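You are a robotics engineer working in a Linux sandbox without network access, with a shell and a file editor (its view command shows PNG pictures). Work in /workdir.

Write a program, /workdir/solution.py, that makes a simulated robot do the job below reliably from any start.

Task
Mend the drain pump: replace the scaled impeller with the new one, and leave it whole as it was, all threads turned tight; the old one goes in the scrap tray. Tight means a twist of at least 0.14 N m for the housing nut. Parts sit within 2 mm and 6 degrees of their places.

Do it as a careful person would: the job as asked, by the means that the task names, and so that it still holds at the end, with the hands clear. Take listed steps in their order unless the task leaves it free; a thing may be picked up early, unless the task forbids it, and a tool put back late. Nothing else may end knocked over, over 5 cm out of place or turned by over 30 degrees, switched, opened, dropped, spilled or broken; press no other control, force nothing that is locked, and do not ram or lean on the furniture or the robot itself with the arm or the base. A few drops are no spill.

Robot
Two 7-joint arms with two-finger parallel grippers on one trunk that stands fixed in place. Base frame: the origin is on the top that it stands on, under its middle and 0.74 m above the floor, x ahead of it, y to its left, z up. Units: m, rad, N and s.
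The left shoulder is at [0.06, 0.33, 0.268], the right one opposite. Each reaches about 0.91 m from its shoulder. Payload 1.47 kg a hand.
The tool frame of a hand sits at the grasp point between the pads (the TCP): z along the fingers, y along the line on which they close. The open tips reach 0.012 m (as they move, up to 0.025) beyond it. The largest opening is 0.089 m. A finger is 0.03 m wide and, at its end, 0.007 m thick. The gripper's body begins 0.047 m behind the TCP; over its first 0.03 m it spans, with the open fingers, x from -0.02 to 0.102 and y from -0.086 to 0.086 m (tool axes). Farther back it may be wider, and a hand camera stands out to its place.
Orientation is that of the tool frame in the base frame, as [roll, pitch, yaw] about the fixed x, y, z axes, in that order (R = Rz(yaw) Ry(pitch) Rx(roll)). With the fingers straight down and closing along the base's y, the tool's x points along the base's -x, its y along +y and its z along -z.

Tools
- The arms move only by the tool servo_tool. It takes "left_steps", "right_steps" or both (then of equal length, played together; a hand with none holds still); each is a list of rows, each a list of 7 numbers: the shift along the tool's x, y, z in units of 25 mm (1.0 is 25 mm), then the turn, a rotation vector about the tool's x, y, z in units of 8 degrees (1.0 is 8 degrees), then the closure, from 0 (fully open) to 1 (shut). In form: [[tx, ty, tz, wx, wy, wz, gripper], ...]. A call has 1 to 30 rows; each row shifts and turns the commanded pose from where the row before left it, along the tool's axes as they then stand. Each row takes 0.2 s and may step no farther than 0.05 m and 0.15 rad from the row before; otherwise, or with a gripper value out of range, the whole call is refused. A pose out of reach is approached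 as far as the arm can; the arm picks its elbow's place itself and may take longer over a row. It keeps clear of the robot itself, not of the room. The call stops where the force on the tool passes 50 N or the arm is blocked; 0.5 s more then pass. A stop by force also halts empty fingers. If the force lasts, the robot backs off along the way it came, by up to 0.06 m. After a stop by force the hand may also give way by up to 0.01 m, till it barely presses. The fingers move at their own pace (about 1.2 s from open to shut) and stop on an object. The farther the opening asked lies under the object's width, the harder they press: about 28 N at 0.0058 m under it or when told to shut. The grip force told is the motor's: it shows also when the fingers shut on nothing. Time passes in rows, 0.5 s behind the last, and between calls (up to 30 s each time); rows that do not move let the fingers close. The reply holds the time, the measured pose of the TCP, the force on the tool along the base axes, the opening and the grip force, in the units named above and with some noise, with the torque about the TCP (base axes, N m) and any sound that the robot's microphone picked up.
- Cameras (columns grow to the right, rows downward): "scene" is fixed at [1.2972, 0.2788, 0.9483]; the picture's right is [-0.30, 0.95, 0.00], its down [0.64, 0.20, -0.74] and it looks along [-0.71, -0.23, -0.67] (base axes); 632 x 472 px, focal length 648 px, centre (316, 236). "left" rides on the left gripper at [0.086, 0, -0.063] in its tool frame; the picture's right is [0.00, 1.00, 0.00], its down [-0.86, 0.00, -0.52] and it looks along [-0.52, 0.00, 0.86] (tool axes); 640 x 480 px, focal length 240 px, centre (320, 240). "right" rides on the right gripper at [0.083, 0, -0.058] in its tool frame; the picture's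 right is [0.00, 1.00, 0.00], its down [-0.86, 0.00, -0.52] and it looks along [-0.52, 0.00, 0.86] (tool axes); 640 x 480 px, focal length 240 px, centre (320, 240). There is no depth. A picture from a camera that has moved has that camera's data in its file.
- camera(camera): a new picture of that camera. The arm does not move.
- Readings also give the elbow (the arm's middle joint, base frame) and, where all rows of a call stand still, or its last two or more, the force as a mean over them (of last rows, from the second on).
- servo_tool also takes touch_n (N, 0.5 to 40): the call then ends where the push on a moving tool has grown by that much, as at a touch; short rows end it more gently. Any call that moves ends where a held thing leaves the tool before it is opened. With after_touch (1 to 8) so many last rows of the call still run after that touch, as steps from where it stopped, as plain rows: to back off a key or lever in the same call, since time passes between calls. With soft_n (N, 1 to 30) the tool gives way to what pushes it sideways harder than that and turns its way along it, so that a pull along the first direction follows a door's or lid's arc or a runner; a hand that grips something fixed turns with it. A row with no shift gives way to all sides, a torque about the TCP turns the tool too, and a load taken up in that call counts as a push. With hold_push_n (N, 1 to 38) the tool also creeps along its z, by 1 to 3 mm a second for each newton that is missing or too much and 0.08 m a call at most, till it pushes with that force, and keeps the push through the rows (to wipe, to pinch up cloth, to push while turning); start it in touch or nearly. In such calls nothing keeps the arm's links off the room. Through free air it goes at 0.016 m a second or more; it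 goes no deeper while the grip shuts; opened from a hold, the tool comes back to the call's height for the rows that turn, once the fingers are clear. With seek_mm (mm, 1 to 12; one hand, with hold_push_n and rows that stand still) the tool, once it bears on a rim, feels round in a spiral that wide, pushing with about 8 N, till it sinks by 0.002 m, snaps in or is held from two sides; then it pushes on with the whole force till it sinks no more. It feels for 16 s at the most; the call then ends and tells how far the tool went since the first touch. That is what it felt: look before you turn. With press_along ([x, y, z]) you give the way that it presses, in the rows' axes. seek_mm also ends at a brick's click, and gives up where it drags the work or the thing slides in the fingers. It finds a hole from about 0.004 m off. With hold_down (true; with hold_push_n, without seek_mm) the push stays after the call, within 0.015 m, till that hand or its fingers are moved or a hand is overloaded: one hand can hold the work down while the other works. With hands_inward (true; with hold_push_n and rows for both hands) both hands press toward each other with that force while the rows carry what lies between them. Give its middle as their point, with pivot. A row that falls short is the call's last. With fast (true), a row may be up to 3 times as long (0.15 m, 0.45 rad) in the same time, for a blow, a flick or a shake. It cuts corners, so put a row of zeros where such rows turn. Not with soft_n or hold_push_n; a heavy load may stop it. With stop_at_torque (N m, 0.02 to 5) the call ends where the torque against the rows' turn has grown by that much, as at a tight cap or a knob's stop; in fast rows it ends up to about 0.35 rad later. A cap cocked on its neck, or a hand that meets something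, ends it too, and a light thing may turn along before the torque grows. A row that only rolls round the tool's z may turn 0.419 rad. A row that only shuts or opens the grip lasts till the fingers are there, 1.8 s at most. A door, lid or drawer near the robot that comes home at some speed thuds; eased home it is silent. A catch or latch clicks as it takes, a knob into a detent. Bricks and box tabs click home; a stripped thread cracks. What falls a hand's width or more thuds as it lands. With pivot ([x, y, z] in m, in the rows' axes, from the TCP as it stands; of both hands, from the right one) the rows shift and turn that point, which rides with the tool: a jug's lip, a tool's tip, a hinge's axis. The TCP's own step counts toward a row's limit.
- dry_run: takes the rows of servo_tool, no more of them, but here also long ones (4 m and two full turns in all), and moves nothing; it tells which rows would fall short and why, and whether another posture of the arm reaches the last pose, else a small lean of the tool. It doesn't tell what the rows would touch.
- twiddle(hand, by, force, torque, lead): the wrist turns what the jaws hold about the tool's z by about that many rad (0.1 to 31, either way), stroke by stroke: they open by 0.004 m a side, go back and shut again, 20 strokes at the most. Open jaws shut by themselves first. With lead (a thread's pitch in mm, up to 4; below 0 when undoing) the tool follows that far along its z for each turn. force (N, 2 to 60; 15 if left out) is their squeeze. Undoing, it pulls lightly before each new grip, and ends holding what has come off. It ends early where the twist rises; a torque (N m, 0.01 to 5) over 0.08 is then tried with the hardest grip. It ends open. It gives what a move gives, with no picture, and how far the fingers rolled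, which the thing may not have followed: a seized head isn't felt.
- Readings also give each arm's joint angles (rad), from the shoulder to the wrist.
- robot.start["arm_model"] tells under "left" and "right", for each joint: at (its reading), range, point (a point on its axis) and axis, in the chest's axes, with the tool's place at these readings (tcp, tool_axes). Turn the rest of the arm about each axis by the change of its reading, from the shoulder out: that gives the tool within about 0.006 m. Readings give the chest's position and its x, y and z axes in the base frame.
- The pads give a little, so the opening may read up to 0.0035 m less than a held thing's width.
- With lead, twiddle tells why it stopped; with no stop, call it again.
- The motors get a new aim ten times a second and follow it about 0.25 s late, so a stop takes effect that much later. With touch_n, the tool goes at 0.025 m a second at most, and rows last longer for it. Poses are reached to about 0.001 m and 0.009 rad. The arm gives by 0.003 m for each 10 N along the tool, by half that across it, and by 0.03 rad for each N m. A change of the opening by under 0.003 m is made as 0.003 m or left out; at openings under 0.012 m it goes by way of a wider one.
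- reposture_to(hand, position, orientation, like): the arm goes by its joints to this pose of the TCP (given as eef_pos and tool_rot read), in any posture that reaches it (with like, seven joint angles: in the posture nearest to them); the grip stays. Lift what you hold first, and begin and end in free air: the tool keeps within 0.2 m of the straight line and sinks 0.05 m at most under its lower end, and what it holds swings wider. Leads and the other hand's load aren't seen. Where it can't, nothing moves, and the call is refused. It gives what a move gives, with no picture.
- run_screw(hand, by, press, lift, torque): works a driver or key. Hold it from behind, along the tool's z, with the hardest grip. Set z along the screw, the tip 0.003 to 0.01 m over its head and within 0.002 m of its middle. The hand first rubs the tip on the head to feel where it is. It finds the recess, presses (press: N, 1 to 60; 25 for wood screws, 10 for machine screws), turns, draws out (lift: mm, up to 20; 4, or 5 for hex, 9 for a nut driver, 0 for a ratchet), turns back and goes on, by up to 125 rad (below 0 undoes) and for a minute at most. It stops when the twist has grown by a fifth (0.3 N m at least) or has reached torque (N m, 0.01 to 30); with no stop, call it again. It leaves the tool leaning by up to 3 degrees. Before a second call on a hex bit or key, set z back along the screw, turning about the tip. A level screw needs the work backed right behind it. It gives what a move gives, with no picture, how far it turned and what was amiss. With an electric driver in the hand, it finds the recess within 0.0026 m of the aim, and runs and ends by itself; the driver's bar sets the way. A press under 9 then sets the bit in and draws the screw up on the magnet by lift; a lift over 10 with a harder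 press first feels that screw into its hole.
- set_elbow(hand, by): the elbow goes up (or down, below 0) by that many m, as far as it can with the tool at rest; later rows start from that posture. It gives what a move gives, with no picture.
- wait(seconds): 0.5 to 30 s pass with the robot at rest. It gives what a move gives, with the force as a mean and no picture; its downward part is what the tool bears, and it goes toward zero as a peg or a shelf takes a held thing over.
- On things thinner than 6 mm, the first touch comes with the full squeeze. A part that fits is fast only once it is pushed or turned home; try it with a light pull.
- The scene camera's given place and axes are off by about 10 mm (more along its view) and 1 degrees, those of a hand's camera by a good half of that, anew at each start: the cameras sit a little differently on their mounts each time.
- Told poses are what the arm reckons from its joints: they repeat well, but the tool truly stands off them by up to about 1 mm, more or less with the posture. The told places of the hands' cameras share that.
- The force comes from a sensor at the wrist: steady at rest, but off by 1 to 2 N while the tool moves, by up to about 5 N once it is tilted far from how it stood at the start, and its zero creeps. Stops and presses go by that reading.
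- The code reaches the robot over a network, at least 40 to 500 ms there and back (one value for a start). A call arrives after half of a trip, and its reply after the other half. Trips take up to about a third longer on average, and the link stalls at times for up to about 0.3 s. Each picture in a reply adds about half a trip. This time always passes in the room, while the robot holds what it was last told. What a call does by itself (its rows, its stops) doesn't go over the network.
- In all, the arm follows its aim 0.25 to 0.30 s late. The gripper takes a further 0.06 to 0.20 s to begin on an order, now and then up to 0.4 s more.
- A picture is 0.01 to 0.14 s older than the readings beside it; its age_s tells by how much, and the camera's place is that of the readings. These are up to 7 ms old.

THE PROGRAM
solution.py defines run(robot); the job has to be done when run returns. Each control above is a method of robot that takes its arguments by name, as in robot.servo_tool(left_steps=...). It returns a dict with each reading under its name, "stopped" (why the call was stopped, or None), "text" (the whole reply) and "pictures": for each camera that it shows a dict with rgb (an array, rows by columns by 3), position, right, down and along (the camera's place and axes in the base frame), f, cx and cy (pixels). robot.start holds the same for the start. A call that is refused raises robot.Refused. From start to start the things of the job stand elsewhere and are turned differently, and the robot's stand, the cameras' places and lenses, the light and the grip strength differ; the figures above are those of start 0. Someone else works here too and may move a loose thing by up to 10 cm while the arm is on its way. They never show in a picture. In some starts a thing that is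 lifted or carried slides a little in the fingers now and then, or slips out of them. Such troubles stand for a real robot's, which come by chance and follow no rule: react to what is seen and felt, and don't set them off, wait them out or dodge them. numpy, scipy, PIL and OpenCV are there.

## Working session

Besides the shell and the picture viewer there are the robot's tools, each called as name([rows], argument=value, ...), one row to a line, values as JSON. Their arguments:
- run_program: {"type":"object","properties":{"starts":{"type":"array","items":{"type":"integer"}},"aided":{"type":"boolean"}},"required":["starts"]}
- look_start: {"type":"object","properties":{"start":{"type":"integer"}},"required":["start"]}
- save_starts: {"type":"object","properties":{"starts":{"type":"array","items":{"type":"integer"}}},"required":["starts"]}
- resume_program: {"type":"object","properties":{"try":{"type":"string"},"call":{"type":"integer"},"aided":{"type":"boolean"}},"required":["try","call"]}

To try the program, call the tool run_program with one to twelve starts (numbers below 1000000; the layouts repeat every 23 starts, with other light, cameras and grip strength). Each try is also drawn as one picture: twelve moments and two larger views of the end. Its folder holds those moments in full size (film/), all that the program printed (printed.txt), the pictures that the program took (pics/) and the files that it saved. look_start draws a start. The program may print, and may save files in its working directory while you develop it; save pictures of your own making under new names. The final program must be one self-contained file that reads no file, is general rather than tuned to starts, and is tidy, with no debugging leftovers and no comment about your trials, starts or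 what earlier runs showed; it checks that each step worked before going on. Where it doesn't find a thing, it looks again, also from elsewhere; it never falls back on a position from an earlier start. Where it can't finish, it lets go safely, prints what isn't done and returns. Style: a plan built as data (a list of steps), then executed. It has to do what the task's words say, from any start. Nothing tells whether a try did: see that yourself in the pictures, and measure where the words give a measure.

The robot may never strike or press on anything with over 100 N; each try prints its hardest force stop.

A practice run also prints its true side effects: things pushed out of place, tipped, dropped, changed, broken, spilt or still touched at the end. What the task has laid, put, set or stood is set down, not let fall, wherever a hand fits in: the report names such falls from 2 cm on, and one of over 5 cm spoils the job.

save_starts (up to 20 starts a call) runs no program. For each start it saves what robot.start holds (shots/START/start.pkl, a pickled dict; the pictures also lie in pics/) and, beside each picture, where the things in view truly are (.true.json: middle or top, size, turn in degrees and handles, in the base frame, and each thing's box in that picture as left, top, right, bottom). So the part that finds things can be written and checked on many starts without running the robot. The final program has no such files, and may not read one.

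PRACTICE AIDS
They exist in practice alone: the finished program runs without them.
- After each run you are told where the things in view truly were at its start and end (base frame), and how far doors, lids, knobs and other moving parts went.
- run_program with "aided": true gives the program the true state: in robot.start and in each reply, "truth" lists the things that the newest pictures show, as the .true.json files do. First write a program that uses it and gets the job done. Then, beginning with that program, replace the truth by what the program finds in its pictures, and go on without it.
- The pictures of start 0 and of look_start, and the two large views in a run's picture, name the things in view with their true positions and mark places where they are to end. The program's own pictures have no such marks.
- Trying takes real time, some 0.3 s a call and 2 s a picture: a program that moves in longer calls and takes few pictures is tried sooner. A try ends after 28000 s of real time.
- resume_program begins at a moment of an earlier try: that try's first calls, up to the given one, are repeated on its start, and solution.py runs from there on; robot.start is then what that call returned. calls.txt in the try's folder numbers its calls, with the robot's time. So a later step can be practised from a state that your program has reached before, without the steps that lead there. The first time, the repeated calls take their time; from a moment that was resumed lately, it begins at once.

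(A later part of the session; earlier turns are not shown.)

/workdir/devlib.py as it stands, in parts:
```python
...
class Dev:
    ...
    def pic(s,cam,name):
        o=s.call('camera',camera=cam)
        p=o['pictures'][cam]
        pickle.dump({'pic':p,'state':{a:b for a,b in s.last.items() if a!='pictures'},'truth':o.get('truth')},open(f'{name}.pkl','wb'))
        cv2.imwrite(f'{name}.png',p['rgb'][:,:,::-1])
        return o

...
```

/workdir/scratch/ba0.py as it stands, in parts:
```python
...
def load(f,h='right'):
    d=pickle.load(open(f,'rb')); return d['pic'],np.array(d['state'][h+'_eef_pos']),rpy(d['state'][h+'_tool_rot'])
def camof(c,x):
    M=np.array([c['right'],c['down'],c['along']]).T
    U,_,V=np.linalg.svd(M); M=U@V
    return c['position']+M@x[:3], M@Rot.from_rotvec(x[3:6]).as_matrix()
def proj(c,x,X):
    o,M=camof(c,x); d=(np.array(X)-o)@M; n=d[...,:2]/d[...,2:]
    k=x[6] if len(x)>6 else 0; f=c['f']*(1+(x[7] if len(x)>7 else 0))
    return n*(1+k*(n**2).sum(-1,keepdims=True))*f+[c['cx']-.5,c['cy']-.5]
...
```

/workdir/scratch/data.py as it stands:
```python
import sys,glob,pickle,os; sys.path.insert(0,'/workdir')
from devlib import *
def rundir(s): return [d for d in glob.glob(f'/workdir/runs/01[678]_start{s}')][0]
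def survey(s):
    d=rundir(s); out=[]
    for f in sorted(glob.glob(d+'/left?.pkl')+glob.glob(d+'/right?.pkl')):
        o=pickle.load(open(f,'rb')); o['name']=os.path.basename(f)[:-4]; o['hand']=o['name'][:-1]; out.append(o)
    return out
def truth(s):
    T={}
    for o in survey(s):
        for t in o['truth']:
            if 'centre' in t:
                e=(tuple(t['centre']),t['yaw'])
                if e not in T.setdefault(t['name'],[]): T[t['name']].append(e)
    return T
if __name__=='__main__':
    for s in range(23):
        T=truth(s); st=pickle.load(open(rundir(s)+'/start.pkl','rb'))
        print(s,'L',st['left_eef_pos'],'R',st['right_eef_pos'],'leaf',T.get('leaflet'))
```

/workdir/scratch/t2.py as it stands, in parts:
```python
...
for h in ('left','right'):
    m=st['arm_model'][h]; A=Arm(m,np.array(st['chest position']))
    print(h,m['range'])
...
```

View /workdir/scratch/m0.png

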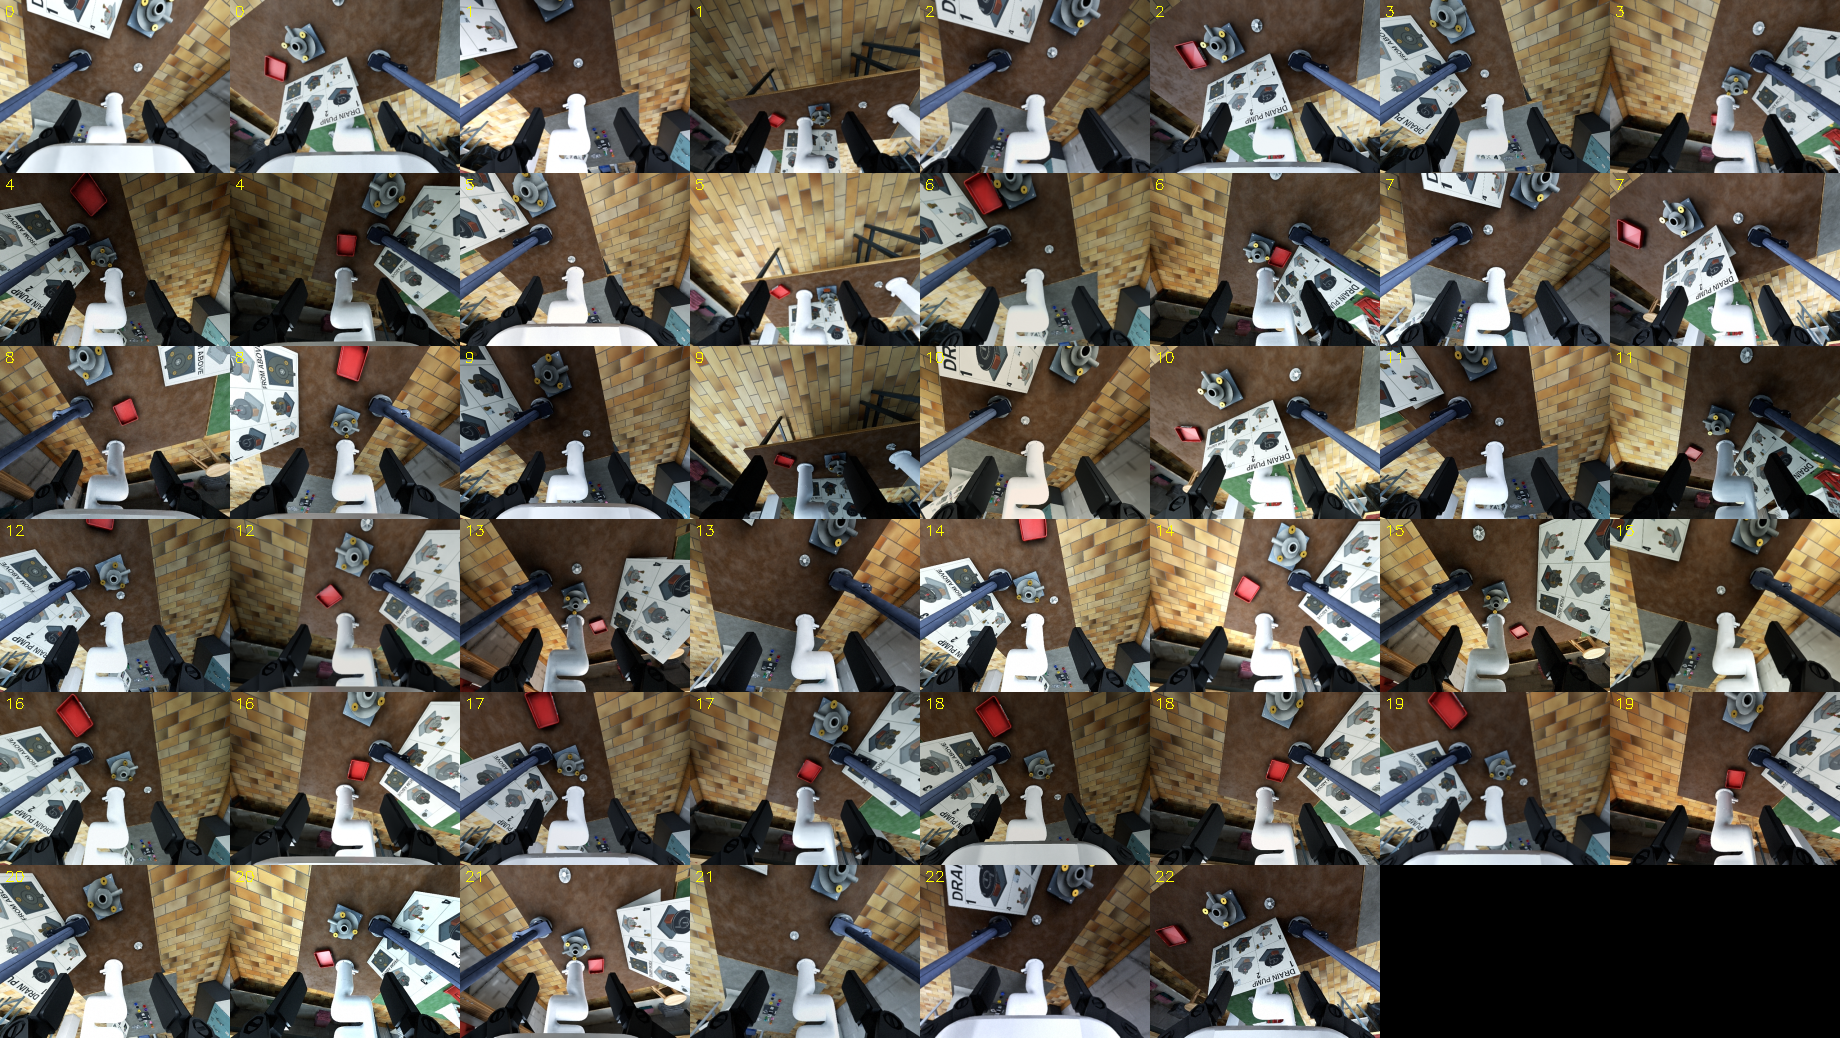

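```bash
cd /workdir && cat > scratch/t4.py <<'E'
import sys; sys.path.insert(0,'/workdir/scratch')
from data import *; from ba0 import proj,camof
def samp(c,X):
    o,M=camof(c,np.zeros(6)); d=(X-o)@M; uv=proj(c,np.zeros(6),X); ok=(d[:,2]>0.05)&(uv[:,0]>0)&(uv[:,0]<639)&(uv[:,1]>0)&(uv[:,1]<270)
    if ok.mean()<0.95: return None
    return cv2.GaussianBlur(c['rgb'],(0,0),1)[uv[ok,1].astype(int),uv[ok,0].astype(int)].astype(float)
a=np.linspace(0,6.28,60); ring=lambda c,r,z: np.c_[c[0]+r*np.cos(a),c[1]+r*np.sin(a),a*0+z]
f=lambda p:'%3d %5.2f %5.2f'%(p[0],np.log(p[0]/p[1]),np.log(p[1]/max(p[2],1)))
for s in range(23):
    T=truth(s); imp=T['new impeller'][0][0]
    out=[]
    for o in survey(s):
        t=samp(o['pic'],np.vstack([ring(imp,r,0) for r in (.045,.055)]))
        if t is None: continue
        i=samp(o['pic'],np.vstack([ring(imp,r,0.01) for r in (.004,.008,.012)]))
        im=cv2.GaussianBlur(o['pic']['rgb'],(0,0),1).reshape(-1,3).astype(float)+1; l=np.log(im); fl=im[(l[:,1]-l[:,2]>0.35)&(l[:,0]-l[:,1]<0.25)&(l[:,0]-l[:,1]>0.05)]
        out.append(o['name'][0]+o['name'][-1]+' T '+f(np.median(t,0))+' I '+f(np.median(i,0))+' F '+f(np.median(fl,0)))
    print(s,' | '.join(out[:1]+out[-1:]))
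E
python scratch/t4.py
```

```text
0 l1 T  89  0.25  0.26 I 180 -0.07 -0.03 F 150  0.16  0.41 | r0 T 107  0.21  0.22 I 227 -0.02 -0.01 F 174  0.17  0.43
1 r0 T  69  0.30  0.24 I 150 -0.07 -0.08 F 153  0.20  0.41 | r0 T  69  0.30  0.24 I 150 -0.07 -0.08 F 153  0.20  0.41
2 l0 T  80  0.25  0.20 I 175 -0.09 -0.06 F 101  0.17  0.40 | r1 T  77  0.32  0.28 I 168 -0.07 -0.05 F 107  0.18  0.45
3 l0 T  82  0.26  0.25 I 167 -0.09 -0.05 F 159  0.17  0.42 | r0 T  81  0.24  0.26 I 156 -0.10 -0.05 F 126  0.17  0.43
4 r4 T  48  0.32  0.32 I  81 -0.11 -0.02 F 103  0.17  0.48 | r4 T  48  0.32  0.32 I  81 -0.11 -0.02 F 103  0.17  0.48
5 r0 T  97  0.27  0.26 I 182 -0.04 -0.02 F 155  0.18  0.42 | r0 T  97  0.27  0.26 I 182 -0.04 -0.02 F 155  0.18  0.42
6 r0 T  54  0.30  0.39 I 132 -0.10 -0.01 F 142  0.17  0.46 | r0 T  54  0.30  0.39 I 132 -0.10 -0.01 F 142  0.17  0.46
7 l0 T  87  0.28  0.24 I 158 -0.09 -0.06 F 124  0.22  0.40 | r0 T  78  0.27  0.24 I 179 -0.08 -0.05 F 138  0.19  0.43
8 l4 T  58  0.25  0.27 I 159 -0.07 -0.02 F 147  0.18  0.44 | l4 T  58  0.25  0.27 I 159 -0.07 -0.02 F 147  0.18  0.44
9 r0 T  39  0.35  0.40 I  96 -0.11 -0.10 F 133  0.19  0.41 | r0 T  39  0.35  0.40 I  96 -0.11 -0.10 F 133  0.19  0.41
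10 l0 T  98  0.27  0.35 I 200 -0.04 -0.01 F 148  0.19  0.43 | r0 T  90  0.34  0.43 I 194  0.00  0.05 F 155  0.19  0.48
11 r0 T  53  0.33  0.31 I 124 -0.10 -0.06 F 146  0.19  0.41 | r0 T  53  0.33  0.31 I 124 -0.10 -0.06 F 146  0.19  0.41
12 l1 T  79  0.29  0.29 I 168 -0.07 -0.03 F 112  0.15  0.44 | r0 T  69  0.25  0.28 I 181 -0.08 -0.04 F 111  0.17  0.43
13 l0 T  60  0.31  0.29 I 144 -0.07 -0.04 F 164  0.17  0.45 | r1 T  74  0.24  0.25 I  82 -0.08 -0.05 F 122  0.19  0.46
14 l1 T 110  0.29  0.29 I 210 -0.06 -0.03 F 224  0.19  0.41 | r0 T 100  0.27  0.28 I 178 -0.06 -0.03 F 164  0.17  0.42
15 l0 T  63  0.36  0.53 I 163 -0.04  0.05 F 195  0.15  0.47 | r1 T  77  0.31  0.43 I 153 -0.05  0.03 F 145  0.20  0.55
16 
17 l1 T  58  0.35  0.38 I 121 -0.11 -0.06 F 142  0.19  0.41 | r0 T  57  0.33  0.35 I 114 -0.11 -0.08 F 128  0.19  0.43
18 r4 T  91  0.25  0.29 I 129 -0.06 -0.01 F 130  0.18  0.46 | r4 T  91  0.25  0.29 I 129 -0.06 -0.01 F 130  0.18  0.46
19 l1 T  66  0.36  0.36 I 134 -0.07 -0.03 F 181  0.23  0.45 | r0 T  57  0.33  0.31 I 144 -0.09 -0.05 F 125  0.19  0.43
20 l2 T  88  0.19  0.26 I 152 -0.16 -0.05 F 194  0.15  0.45 | r0 T  82  0.26  0.29 I 188 -0.06 -0.01 F 162  0.17  0.44
21 l0 T  79  0.23  0.25 I 187 -0.08 -0.04 F 155  0.18  0.42 | r1 T 120  0.21  0.18 I 154 -0.09 -0.05 F 156  0.17  0.40
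22 l0 T  53  0.33  0.27 I 122 -0.08 -0.07 F 127  0.17  0.41 | r1 T  43  0.39  0.32 I 121 -0.09 -0.12 F  96  0.19  0.42
```

```bash
cd /workdir && cat > scratch/sv.py <<'E'
import sys; sys.path.insert(0,'/workdir/scratch')
from data import *
class View:
    def __init__(s,pic,mount=np.zeros(6)):
        U,_,V=np.linalg.svd(np.array([pic['right'],pic['down'],pic['along']]).T); s.M0=U@V; s.o0=np.array(pic['position'])
        s.f=pic['f']; s.c=np.array([pic['cx'],pic['cy']])-.5; s.mount=mount
        s.rgb=pic['rgb'].astype(np.float32)
        l=np.log(cv2.GaussianBlur(s.rgb,(0,0),1.0)+3)
        s.a,s.b,s.l=l[...,0]-l[...,1],l[...,1]-l[...,2],l[...,1]
    def project(s,X):
        o=s.o0+s.M0@s.mount[:3]; M=s.M0@Rot.from_rotvec(s.mount[3:]).as_matrix()
        d=(X-o)@M; return d[...,:2]/np.maximum(d[...,2:],1e-3)*s.f+s.c
    def sample(s,ch,X):
        uv=np.clip(s.project(X),-9,2000).astype(np.float32)
        return cv2.remap(ch.astype(np.float32),uv[...,0],uv[...,1],cv2.INTER_LINEAR)
CELL=0.004
gx,gy=np.arange(-0.5,1.0,CELL),np.arange(-1.0,1.0,CELL)
def plane(z): X,Y=np.meshgrid(gx,gy,indexing='ij'); return np.stack([X,Y,X*0+z],-1)
if __name__=='__main__':
    ims=[]
    for s in map(int,sys.argv[1:]):
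        V=[View(o['pic']) for o in survey(s)]; P=plane(0); cnt=0
        for v in V:
            a,b=cv2.GaussianBlur(v.a,(0,0),1.5),cv2.GaussianBlur(v.b,(0,0),1.5)
            brown=(a>0.1)&(a<0.5)&(b>0.08)&(b<0.6)&(a>0.6*b)&(a<2*b)
            m=cv2.morphologyEx(brown.astype(np.uint8),cv2.MORPH_OPEN,np.ones((5,5)))
            cnt=cnt+v.sample(m,P)
        ims.append(cv2.putText(cv2.applyColorMap(np.clip(cnt*50,0,255).astype(np.uint8)[::-1,::-1].copy(),cv2.COLORMAP_JET),str(s),(4,16),0,.5,(0,255,255),1))
    cv2.imwrite('scratch/m0.png',np.vstack([np.hstack(ims[i:i+4]) for i in range(0,len(ims),4)]))
E
python scratch/sv.py 0 1 3 4 6 8 9 10 15 20 21 22
```

```text
(no output)
```

View /workdir/scratch/m0.png

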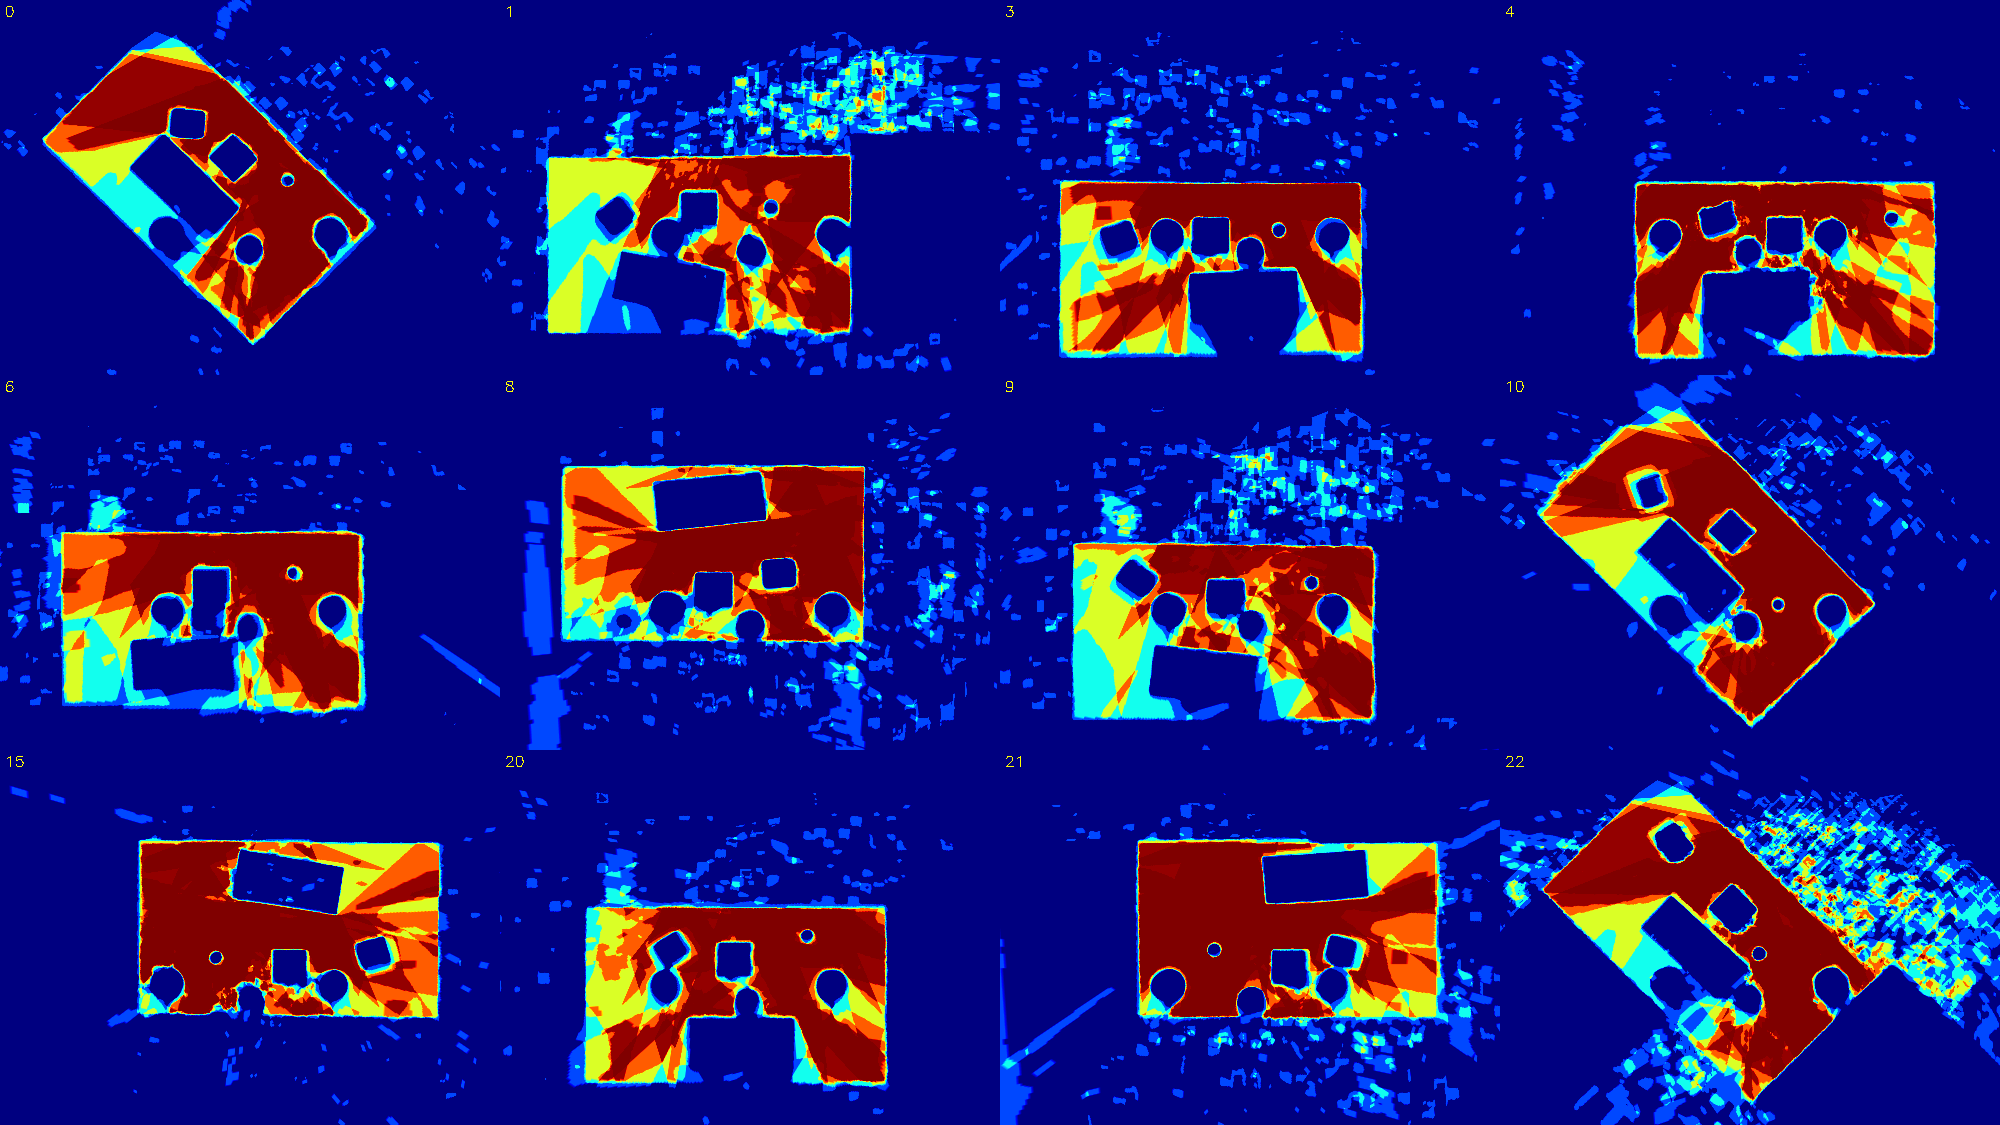

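```bash
cd /workdir && cat > scratch/sv.py <<'E'
import sys,time; sys.path.insert(0,'/workdir/scratch')
from data import *
from scipy import ndimage
def blur(a,s): return cv2.GaussianBlur(np.asarray(a,np.float32),(0,0),s)
def disc(r,inner=-1):
    n=int(np.ceil(r)); d=np.hypot(*np.mgrid[-n:n+1,-n:n+1]); return ((d<=r)&(d>inner)).astype(np.float32)
def mean_over(a,k): return cv2.filter2D(np.asarray(a,np.float32),-1,k/k.sum(),borderType=cv2.BORDER_CONSTANT)
def opened(m,r): return cv2.morphologyEx(m.astype(np.uint8),cv2.MORPH_OPEN,disc(r).astype(np.uint8))>0
def ramp(x,lo,hi): return np.clip((x-lo)/(hi-lo),0,1)
class View:
    def __init__(s,pic,mount=np.zeros(6)):
        U,_,V=np.linalg.svd(np.array([pic['right'],pic['down'],pic['along']]).T); s.M0=U@V; s.o0=np.array(pic['position'])
        s.f=pic['f']; s.c=np.array([pic['cx'],pic['cy']])-.5; s.mount=mount
        s.rgb=pic['rgb'].astype(np.float32)
        l=np.log(blur(s.rgb,0.8)+3)
        s.a,s.b,s.l=l[...,0]-l[...,1],l[...,1]-l[...,2],l[...,1]
        a,b,L=blur(s.a,1.5),blur(s.b,1.5),blur(s.l,1.)
        brown=(a>0.1)&(a<0.5)&(b>0.08)&(b<0.6)&(a>0.55*b)&(a<2*b)
        core=opened(brown&(np.hypot(*np.gradient(L))<0.04),6)
        if core.sum()<300: core=brown
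        s.ta,s.tb,s.tl=(np.median(c[core]) for c in (a,b,L))
        s.brown=brown&(np.abs((a-b)-(s.ta-s.tb))<0.11)
        lab,n=ndimage.label(opened(s.brown,2)); keep=np.zeros(n+1,bool); keep[lab[opened(s.brown,7)]]=True; keep[0]=False
        s.table=keep[lab]
        s.pale=ramp(s.a,0.1,0.03)*ramp(s.a,-0.3,-0.2)*ramp(s.b,0.25,0.15)*ramp(s.l-s.tl,0.1,0.5)
        s.red=ramp(s.a-s.b,0.2,0.4)
        s.brass=ramp(s.b-s.a,0.1,0.3)*ramp(s.l-s.tl,0,0.4)
    def project(s,X):
        o=s.o0+s.M0@s.mount[:3]; M=s.M0@Rot.from_rotvec(s.mount[3:]).as_matrix()
        d=(X-o)@M; return d[...,:2]/np.maximum(d[...,2:],1e-3)*s.f+s.c
    def sample(s,ch,X):
        uv=np.clip(s.project(X),-9,2000).astype(np.float32)
        return cv2.remap(ch.astype(np.float32),uv[...,0],uv[...,1],cv2.INTER_LINEAR)
CELL=0.004
gx,gy=np.arange(-0.5,1.0,CELL),np.arange(-1.0,1.0,CELL)
def plane(z): X,Y=np.meshgrid(gx,gy,indexing='ij'); return np.stack([X,Y,X*0+z],-1)
def peaks(m,n=3,r=0.05):
    m=m.copy(); out=[]
    for _ in range(n):
        i,j=np.unravel_index(m.argmax(),m.shape); out.append((gx[i],gy[j],m[i,j])); m[np.hypot(gx[:,None]-gx[i],gy[None]-gy[j])<r]=-9
    return np.array(out)
if __name__=='__main__':
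    ims=[]
    for s in range(23):
        t0=time.time(); V=[View(o['pic']) for o in survey(s)]; T=truth(s)
        cnt=sum(v.sample(v.table,plane(0)) for v in V)
        lab,n=ndimage.label(opened(cnt>0.5,6)); big=lab==np.argmax(np.bincount(lab.ravel(),weights=(lab>0).ravel()*cnt.ravel()))
        # impeller
        sc=sum(mean_over(v.sample(v.pale,plane(0.008)),disc(0.019/CELL))*mean_over(v.sample(v.brown,plane(0.008)),disc(0.046/CELL,0.034/CELL))**2 for v in V)
        imp=peaks(sc*(mean_over(cnt>0.5,disc(0.015/CELL))<0.6))
        sc=sum(ramp(mean_over(v.sample(v.red,plane(0.018)),disc(0.06/CELL)),0.3,1) for v in V)
        tr=peaks(sc*(mean_over(big,disc(0.11/CELL,0.085/CELL))>0.25),2,0.1)
        nut=0; grey=0
        for v in V:
            y=v.sample(v.brass,plane(0.088)); nut=nut+np.clip(mean_over(y,disc(0.009/CELL))-mean_over(y,disc(0.03/CELL,0.02/CELL)),0,1)
            grey=grey+v.sample((v.a<0.02)&(v.b<0.12),plane(0.075))
        nut=blur(nut,1.); best=0
        sc=[]
        for th in np.radians(np.arange(0,120,5)):
            sh=[np.roll(nut,(-int(round(0.051*np.cos(th+k*2.094)/CELL)),-int(round(0.051*np.sin(th+k*2.094)/CELL))),(0,1)) for k in range(3)]
            sc.append((sh[0]*sh[1]*sh[2])**(1/3))
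        sc=np.max(sc,0)*(mean_over(big,disc(0.04/CELL))<0.3)
        pu=peaks(sc,2,0.06)
        e=lambda p,n: np.round(np.hypot(*(p[0,:2]-T[n][0][0][:2]))*1e3)
        print(s,'imp',e(imp,'new impeller'),imp[:,2].round(2),'tray',e(tr,'scrap tray'),tr[:,2].round(2),'pump',e(pu,'pump housing'),pu[:,2].round(2),'%.1f'%(time.time()-t0))
        im=cv2.applyColorMap(np.clip(cnt*25+big*100,0,255).astype(np.uint8)[::-1,::-1].copy(),cv2.COLORMAP_JET)
        ims.append(cv2.putText(cv2.resize(im,None,fx=.64,fy=.64),str(s),(4,16),0,.5,(0,255,255),1))
    ims.append(ims[0]*0)
    cv2.imwrite('scratch/m0.png',np.vstack([np.hstack(ims[i:i+6]) for i in range(0,len(ims),6)]))
E
python scratch/sv.py
```

```text
0 imp 9.0 [4.21 1.33 1.27] tray 12.0 [5.02 0.44] pump 5.0 [2.91 1.  ] 1.3
1 imp 5.0 [3.39 1.28 1.01] tray 11.0 [3.63 1.  ] pump 9.0 [2.4  0.91] 1.0
2 imp 5.0 [5.79 1.32 1.32] tray 7.0 [6.01 0.38] pump 5.0 [3.06 0.96] 1.1
3 imp 2.0 [5.   1.36 1.33] tray 6.0 [2.97 0.88] pump 16.0 [3.02 1.09] 1.1
4 imp 8.0 [3.14 1.45 1.33] tray 4.0 [7.21 0.33] pump 13.0 [3.65 1.37] 1.2
5 imp 11.0 [3.63 1.08 1.05] tray 8.0 [2.88 0.29] pump 8.0 [1.68 1.06] 1.0
6 imp 3.0 [4.18 1.1  1.06] tray 19.0 [4.84 1.  ] pump 9.0 [2.46 1.22] 1.2
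7 imp 1.0 [4.94 1.45 1.38] tray 11.0 [5.47 0.44] pump 14.0 [2.82 1.03] 1.2
8 imp 687.0 [1.28 1.1  1.02] tray 4.0 [6.05 0.43] pump 9.0 [2.22 0.88] 1.1Traceback (most recent call last):
  File "/workdir/scratch/sv.py", line 65, in <module>
    print(s,'imp',e(imp,'new impeller'),imp[:,2].round(2),'tray',e(tr,'scrap tray'),tr[:,2].round(2),'pump',e(pu,'pump housing'),pu[:,2].round(2),'%.1f'%(time.time()-t0))
                                                                 ~^^^^^^^^^^^^^^^^^
  File "/workdir/scratch/sv.py", line 64, in <lambda>
    e=lambda p,n: np.round(np.hypot(*(p[0,:2]-T[n][0][0][:2]))*1e3)
                                              ~^^^
KeyError: 'scrap tray'
```

View /workdir/scratch/m0.png

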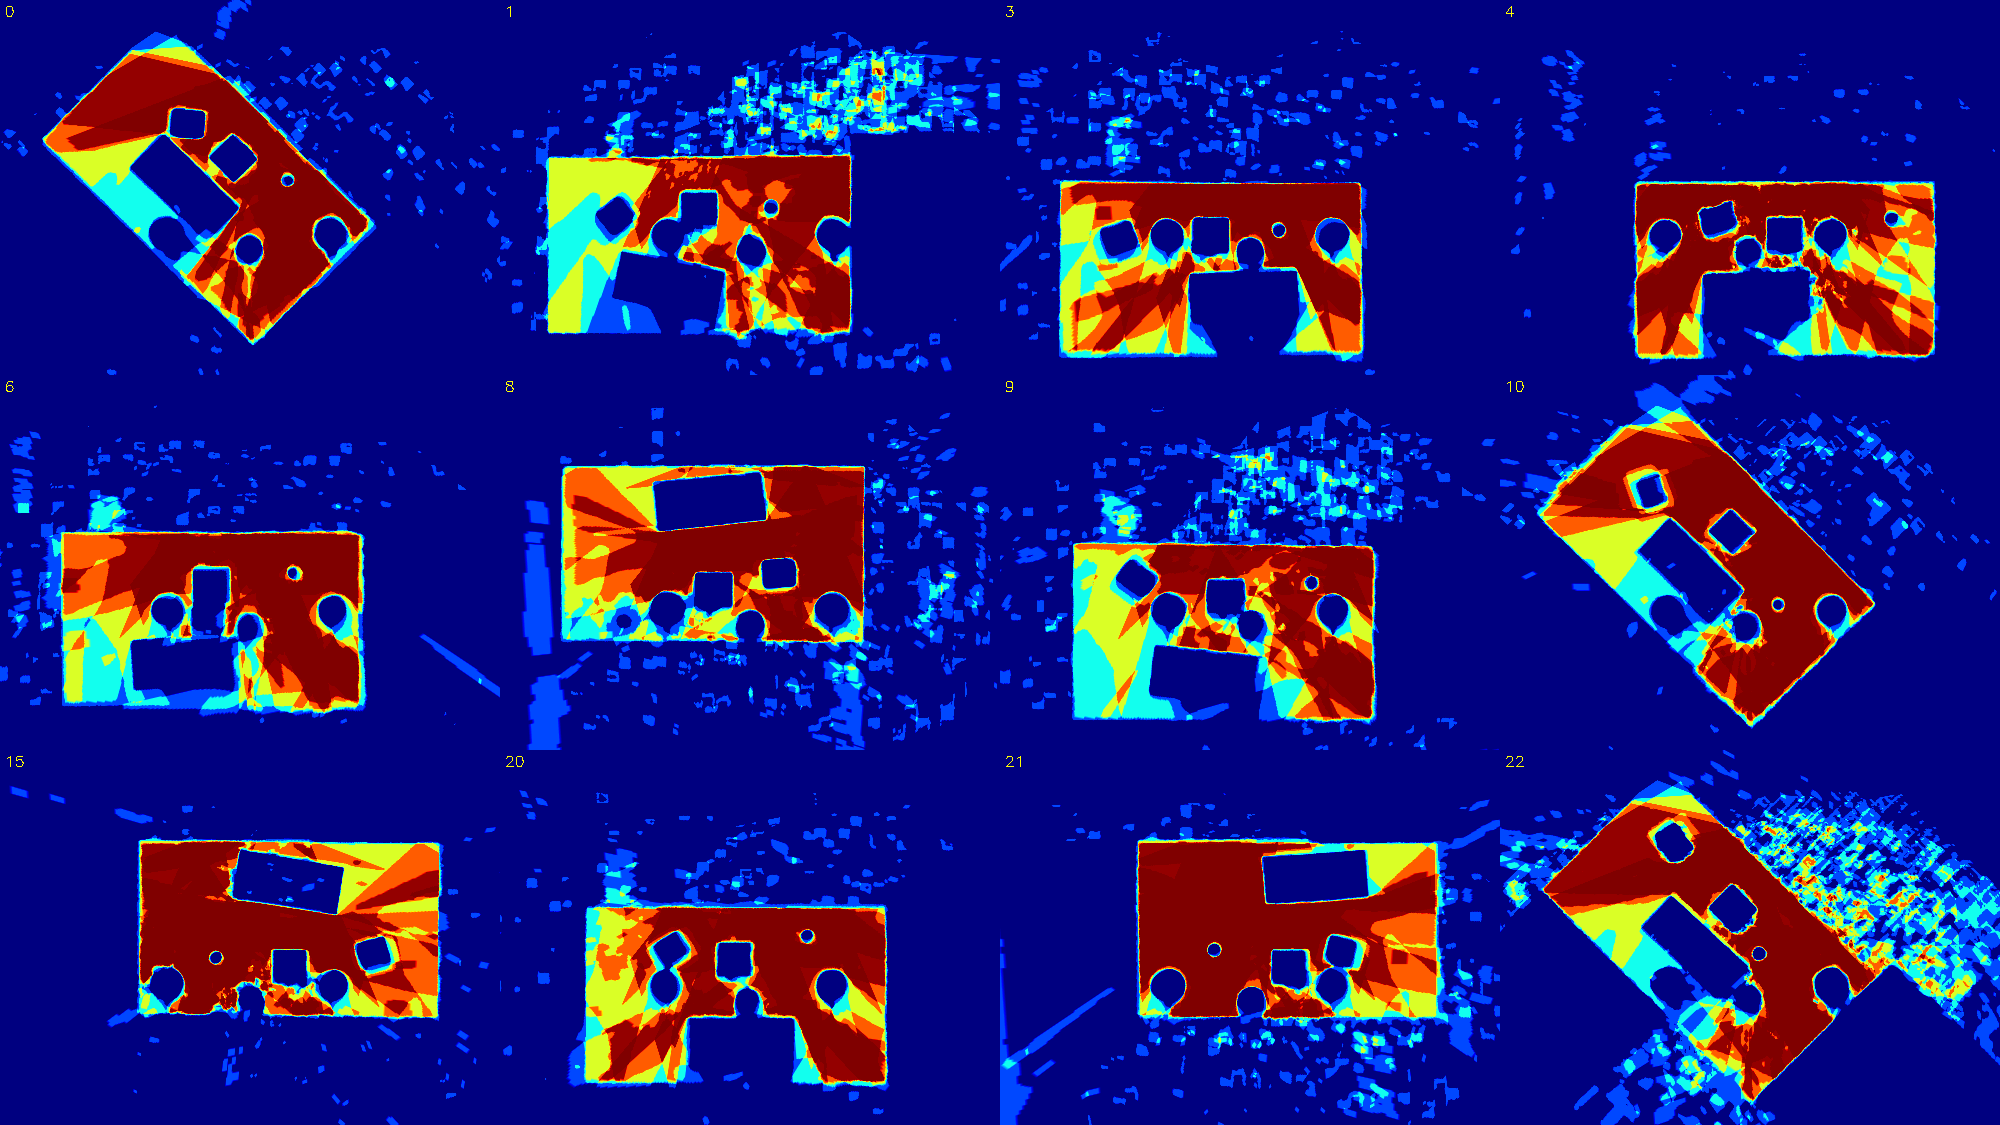

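```bash
cd /workdir && python - <<'E'
import re
s=open('scratch/data.py').read()
s=s.replace("""    for o in survey(s):
        for t in o['truth']:
            if 'centre' in t:
                e=(tuple(t['centre']),t['yaw'])""","""    for o in survey(s)+[pickle.load(open(rundir(s)+'/start.pkl','rb'))]:
        for t in o['truth']:
            if 'centre' in t or 'top' in t:
                e=(tuple(t.get('centre') or t['top']),t['yaw'])""")
open('scratch/data.py','w').write(s)
s=open('scratch/sv.py').read()
s=s.replace("mean_over(v.sample(v.brown,plane(0.008)),disc(0.046/CELL,0.034/CELL))**2","ramp(mean_over(v.sample(v.brown,plane(0.008)),disc(0.046/CELL,0.034/CELL)),0.6,0.9)")
s=s.replace("imp=peaks(sc*(mean_over(cnt>0.5,disc(0.015/CELL))<0.6))","imp=peaks(sc)")
open('scratch/sv.py','w').write(s)
E
python scratch/sv.py
```

```text
0 imp 9.0 [4.57 0.74 0.37] tray 12.0 [5.02 0.44] pump 5.0 [2.91 1.  ] 1.2
1 imp 8.0 [3.55 0.39 0.36] tray 11.0 [3.63 1.  ] pump 9.0 [2.4  0.91] 1.0
2 imp 5.0 [5.74 0.34 0.31] tray 7.0 [6.01 0.38] pump 5.0 [3.06 0.96] 1.1
3 imp 6.0 [5.28 0.37 0.33] tray 6.0 [2.97 0.88] pump 16.0 [3.02 1.09] 1.1
4 imp 7.0 [3.23 0.44 0.34] tray 4.0 [7.21 0.33] pump 13.0 [3.65 1.37] 1.3
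5 imp 8.0 [3.71 0.42 0.22] tray 8.0 [2.88 0.29] pump 8.0 [1.68 1.06] 1.0
6 imp 3.0 [4.36 0.34 0.25] tray 19.0 [4.84 1.  ] pump 9.0 [2.46 1.22] 1.1
7 imp 3.0 [4.76 0.45 0.4 ] tray 11.0 [5.47 0.44] pump 14.0 [2.82 1.03] 1.3
8 imp 7.0 [0.77 0.47 0.47] tray 4.0 [6.05 0.43] pump 9.0 [2.22 0.88] 1.1
9 imp 11.0 [2.2  0.27 0.24] tray 10.0 [3.73 1.  ] pump 11.0 [1.64 0.92] 0.9
10 imp 10.0 [6.89 0.56 0.34] tray 10.0 [5.01 0.17] pump 12.0 [3.01 1.06] 1.0
11 imp 2.0 [3.69 0.28 0.25] tray 4.0 [3.56 1.  ] pump 8.0 [2.12 1.  ] 1.0
12 imp 6.0 [3.93 0.56 0.46] tray 4.0 [6.69 0.91] pump 8.0 [3.16 1.26] 1.3
13 imp 6.0 [5.05 0.49 0.43] tray 9.0 [5.45 0.62] pump 10.0 [2.37 0.94] 1.3
14 imp 5.0 [6.48 0.66 0.43] tray 0.0 [6.73 0.72] pump 6.0 [3.57 1.07] 1.2
15 imp 9.0 [6.7  0.59 0.48] tray 3.0 [4.63 0.8 ] pump 5.0 [3.65 0.96] 1.3
16 imp 9.0 [4.67 0.74 0.57] tray 7.0 [6.53 1.  ] pump 8.0 [3.53 1.26] 1.3
17 imp 7.0 [5.34 0.47 0.37] tray 14.0 [6.73 1.  ] pump 11.0 [3.99 1.15] 1.3
18 imp 9.0 [3.63 0.62 0.52] tray 10.0 [6.97 0.49] pump 8.0 [2.68 1.2 ] 1.2
19 imp 5.0 [5.27 0.44 0.3 ] tray 6.0 [6.62 0.85] pump 9.0 [3.09 0.98] 1.2
20 imp 6.0 [5.25 0.37 0.34] tray 14.0 [5.51 0.85] pump 13.0 [1.87 1.19] 1.1
21 imp 6.0 [5.75 0.52 0.46] tray 7.0 [6.64 0.89] pump 10.0 [2.33 0.91] 1.2
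22 imp 6.0 [4.96 0.34 0.34] tray 6.0 [4.84 0.25] pump 11.0 [4.62 0.96] 1.3
```

View /workdir/scratch/m0.png

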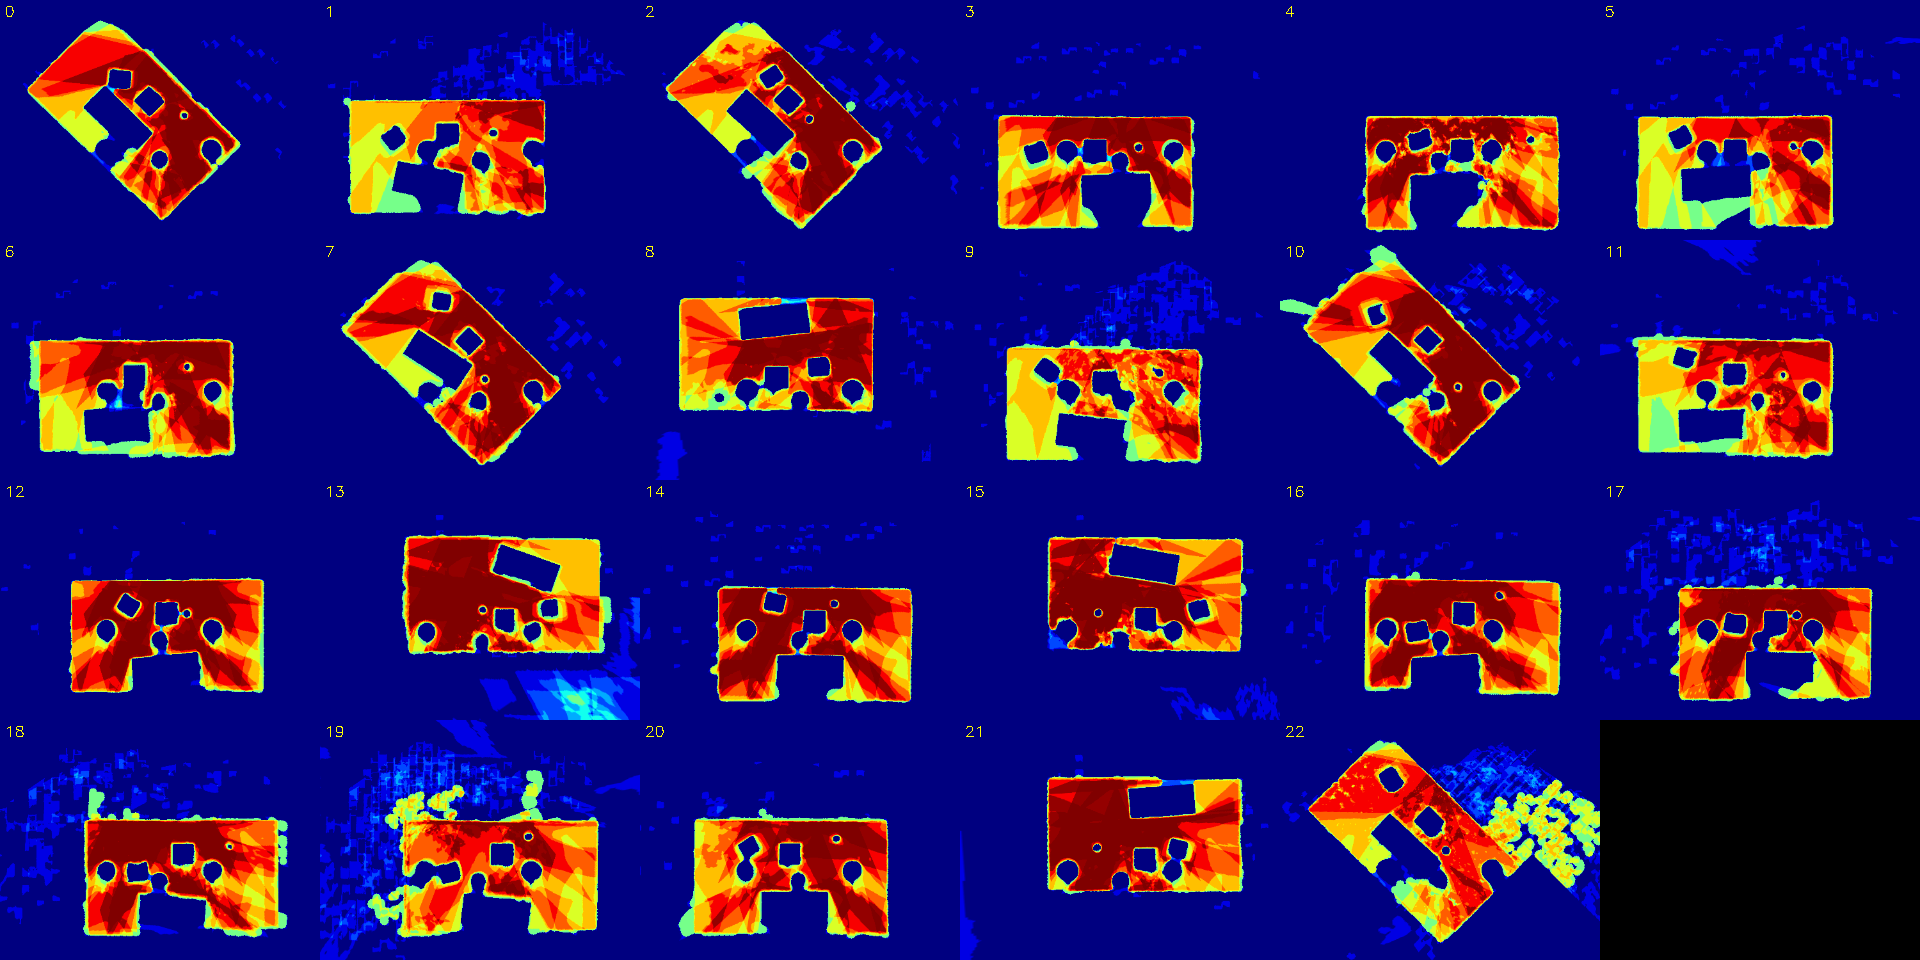

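```bash
cd /workdir && cat > scratch/sv2.py <<'E'
from sv import *
LEAN=np.tan(np.radians(30))
def fit_leaflet(V):
    levels=(0.02,0.08,0.14,0.2,0.25); solid=[]
    for v in V:
        a,b=blur(v.a,1.5),blur(v.b,1.5)
        v.clear=opened(((b>0.17)&(a-b<0.2))|v.table,3); v.paper=(np.abs(a+0.05)<0.12)&(np.abs(b)<0.15)&(v.l>v.tl-0.1)
    for z in levels:
        P=plane(z)[::2,::2]
        solid.append(np.minimum(sum(v.sample(v.paper,P) for v in V),3)/3*np.exp(-sum(v.sample(v.clear,P) for v in V)))
    u=np.linspace(-.195,.195,14)
    tmpl=[(u,0.012,1/14),(u,-0.02,-.7/14),(np.array([-.235,.235]),0.012,-.2)]
    def score(H):
        c,s=np.cos(H[:,2:]),np.sin(H[:,2:]); tot=0
        for z,m in zip(levels,solid):
            for uu,dv,w in tmpl:
                vv=z*LEAN+dv
                tot=tot+w*ndimage.map_coordinates(m,[(H[:,:1]+c*uu-s*vv-gx[0])/CELL/2,(H[:,1:2]+s*uu+c*vv-gy[0])/CELL/2],order=1).sum(1)
        return tot/len(levels)
    i,j=np.nonzero(solid[0][::2,::2]>0.3)
    H=np.array([(gx[4*a],gy[4*b],t) for a,b in zip(i,j) for t in np.radians(np.arange(0,360,8))])
    H=H[np.argsort(-score(H))[:20]]
    for step in (0.008,0.004,0.002):
        H=(H[:,None]+np.mgrid[-2:3,-2:3,-2:3].reshape(3,-1).T*[step,step,step*4]).reshape(-1,3); sc=score(H); k=np.argsort(-sc)[:4]; H=H[k]
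    return H[0],sc[k[0]]
if __name__=='__main__':
    ims=[]
    for s in range(23):
        V=[View(o['pic']) for o in survey(s)]; T=truth(s); t0=time.time()
        h,sc=fit_leaflet(V); c=h[:2]+0.0965*np.array([-np.sin(h[2]),np.cos(h[2])])
        print(s,c.round(3),round((np.degrees(h[2])+180)%360-180),round(sc,2),T.get('leaflet'),'%.1f'%(time.time()-t0))
        cnt=sum(v.sample(v.table,plane(0)) for v in V); fl=sum(v.sample((v.b>0.2)&(v.a>0)&~v.brown,plane(0)) for v in V)
        m=opened((cnt>0.5)&(blur(cnt,2)>1.5*blur(fl,2)),5)
        lab,n=ndimage.label(m); big=lab==np.argmax(np.bincount(lab.ravel(),weights=(lab>0).ravel()*cnt.ravel()))
        im=cv2.applyColorMap(np.clip(cnt*25+big*100,0,255).astype(np.uint8),cv2.COLORMAP_JET)
        R=np.array([[np.cos(h[2]),-np.sin(h[2])],[np.sin(h[2]),np.cos(h[2])]]); pts=np.array([[-.21,0],[.21,0],[.21,.193],[-.21,.193],[-.21,0],[0,0],[0,.05]])@R.T+h[:2]
        cv2.polylines(im,[np.int32(np.c_[(pts[:,1]-gy[0])/CELL,(pts[:,0]-gx[0])/CELL])],False,(255,255,255),2)
        ims.append(cv2.putText(cv2.resize(im[::-1,::-1],None,fx=.64,fy=.64),str(s),(4,16),0,.5,(0,255,255),1))
    ims.append(ims[0]*0)
    cv2.imwrite('/workdir/scratch/m1.png',np.vstack([np.hstack(ims[i:i+6]) for i in range(0,len(ims),6)]))
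E
cd scratch && python sv2.py
```

```text
0 [0.256 0.243] 46 0.54 [((0.243, 0.262, 0.133), 45.0), ((0.254, 0.255, 0.133), 46.0)] 2.0
1 [ 0.184 -0.512] -180 0.43 None 1.3
2 [0.251 0.233] 48 0.52 [((0.226, 0.243, 0.133), 47.0), ((0.236, 0.238, 0.133), 47.0)] 1.2
3 [ 0.017 -0.554] -174 0.5 None 1.3
4 [-0.162 -0.035] 92 0.4 None 1.0
5 [ 0.112 -0.55 ] 177 0.59 None 1.4
6 [ 0.184 -0.54 ] 178 0.58 None 1.2
7 [0.272 0.255] 56 0.51 [((0.257, 0.26, 0.133), 56.0)] 1.0
8 [0.478 0.197] -85 0.62 [((0.489, 0.16, 0.133), -84.0)] 1.0
9 [ 0.136 -0.584] 176 0.57 None 1.2
10 [0.229 0.223] 46 0.44 [((0.213, 0.232, 0.133), 45.0), ((0.225, 0.225, 0.133), 46.0)] 0.9
11 [ 0.174 -0.542] 179 0.53 None 1.0
12 [-0.17  -0.035] 96 0.47 None 1.0
13 [0.074 0.546] -3 0.54 [((0.445, -0.285, 0.133), -110.0)] 1.2
14 [-0.174 -0.059] 89 0.47 None 1.0
15 [0.382 0.554] 2 0.47 [((0.465, -0.15, 0.133), -99.0)] 0.9
16 [-0.18  -0.046] 90 0.41 None 1.0
17 [-0.152 -0.12 ] 93 0.4 None 1.2
18 [-0.17  -0.085] 87 0.44 None 1.2
19 [-0.178 -0.096] 87 0.41 None 1.0
20 [ 0.362 -0.782] 94 0.41 None 1.2
21 [ 0.48  -0.265] -88 0.66 [((0.491, -0.265, 0.133), -86.0)] 1.5
22 [0.218 0.212] 47 0.47 [((0.204, 0.223, 0.133), 47.0), ((0.218, 0.218, 0.133), 46.0)] 1.3
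```

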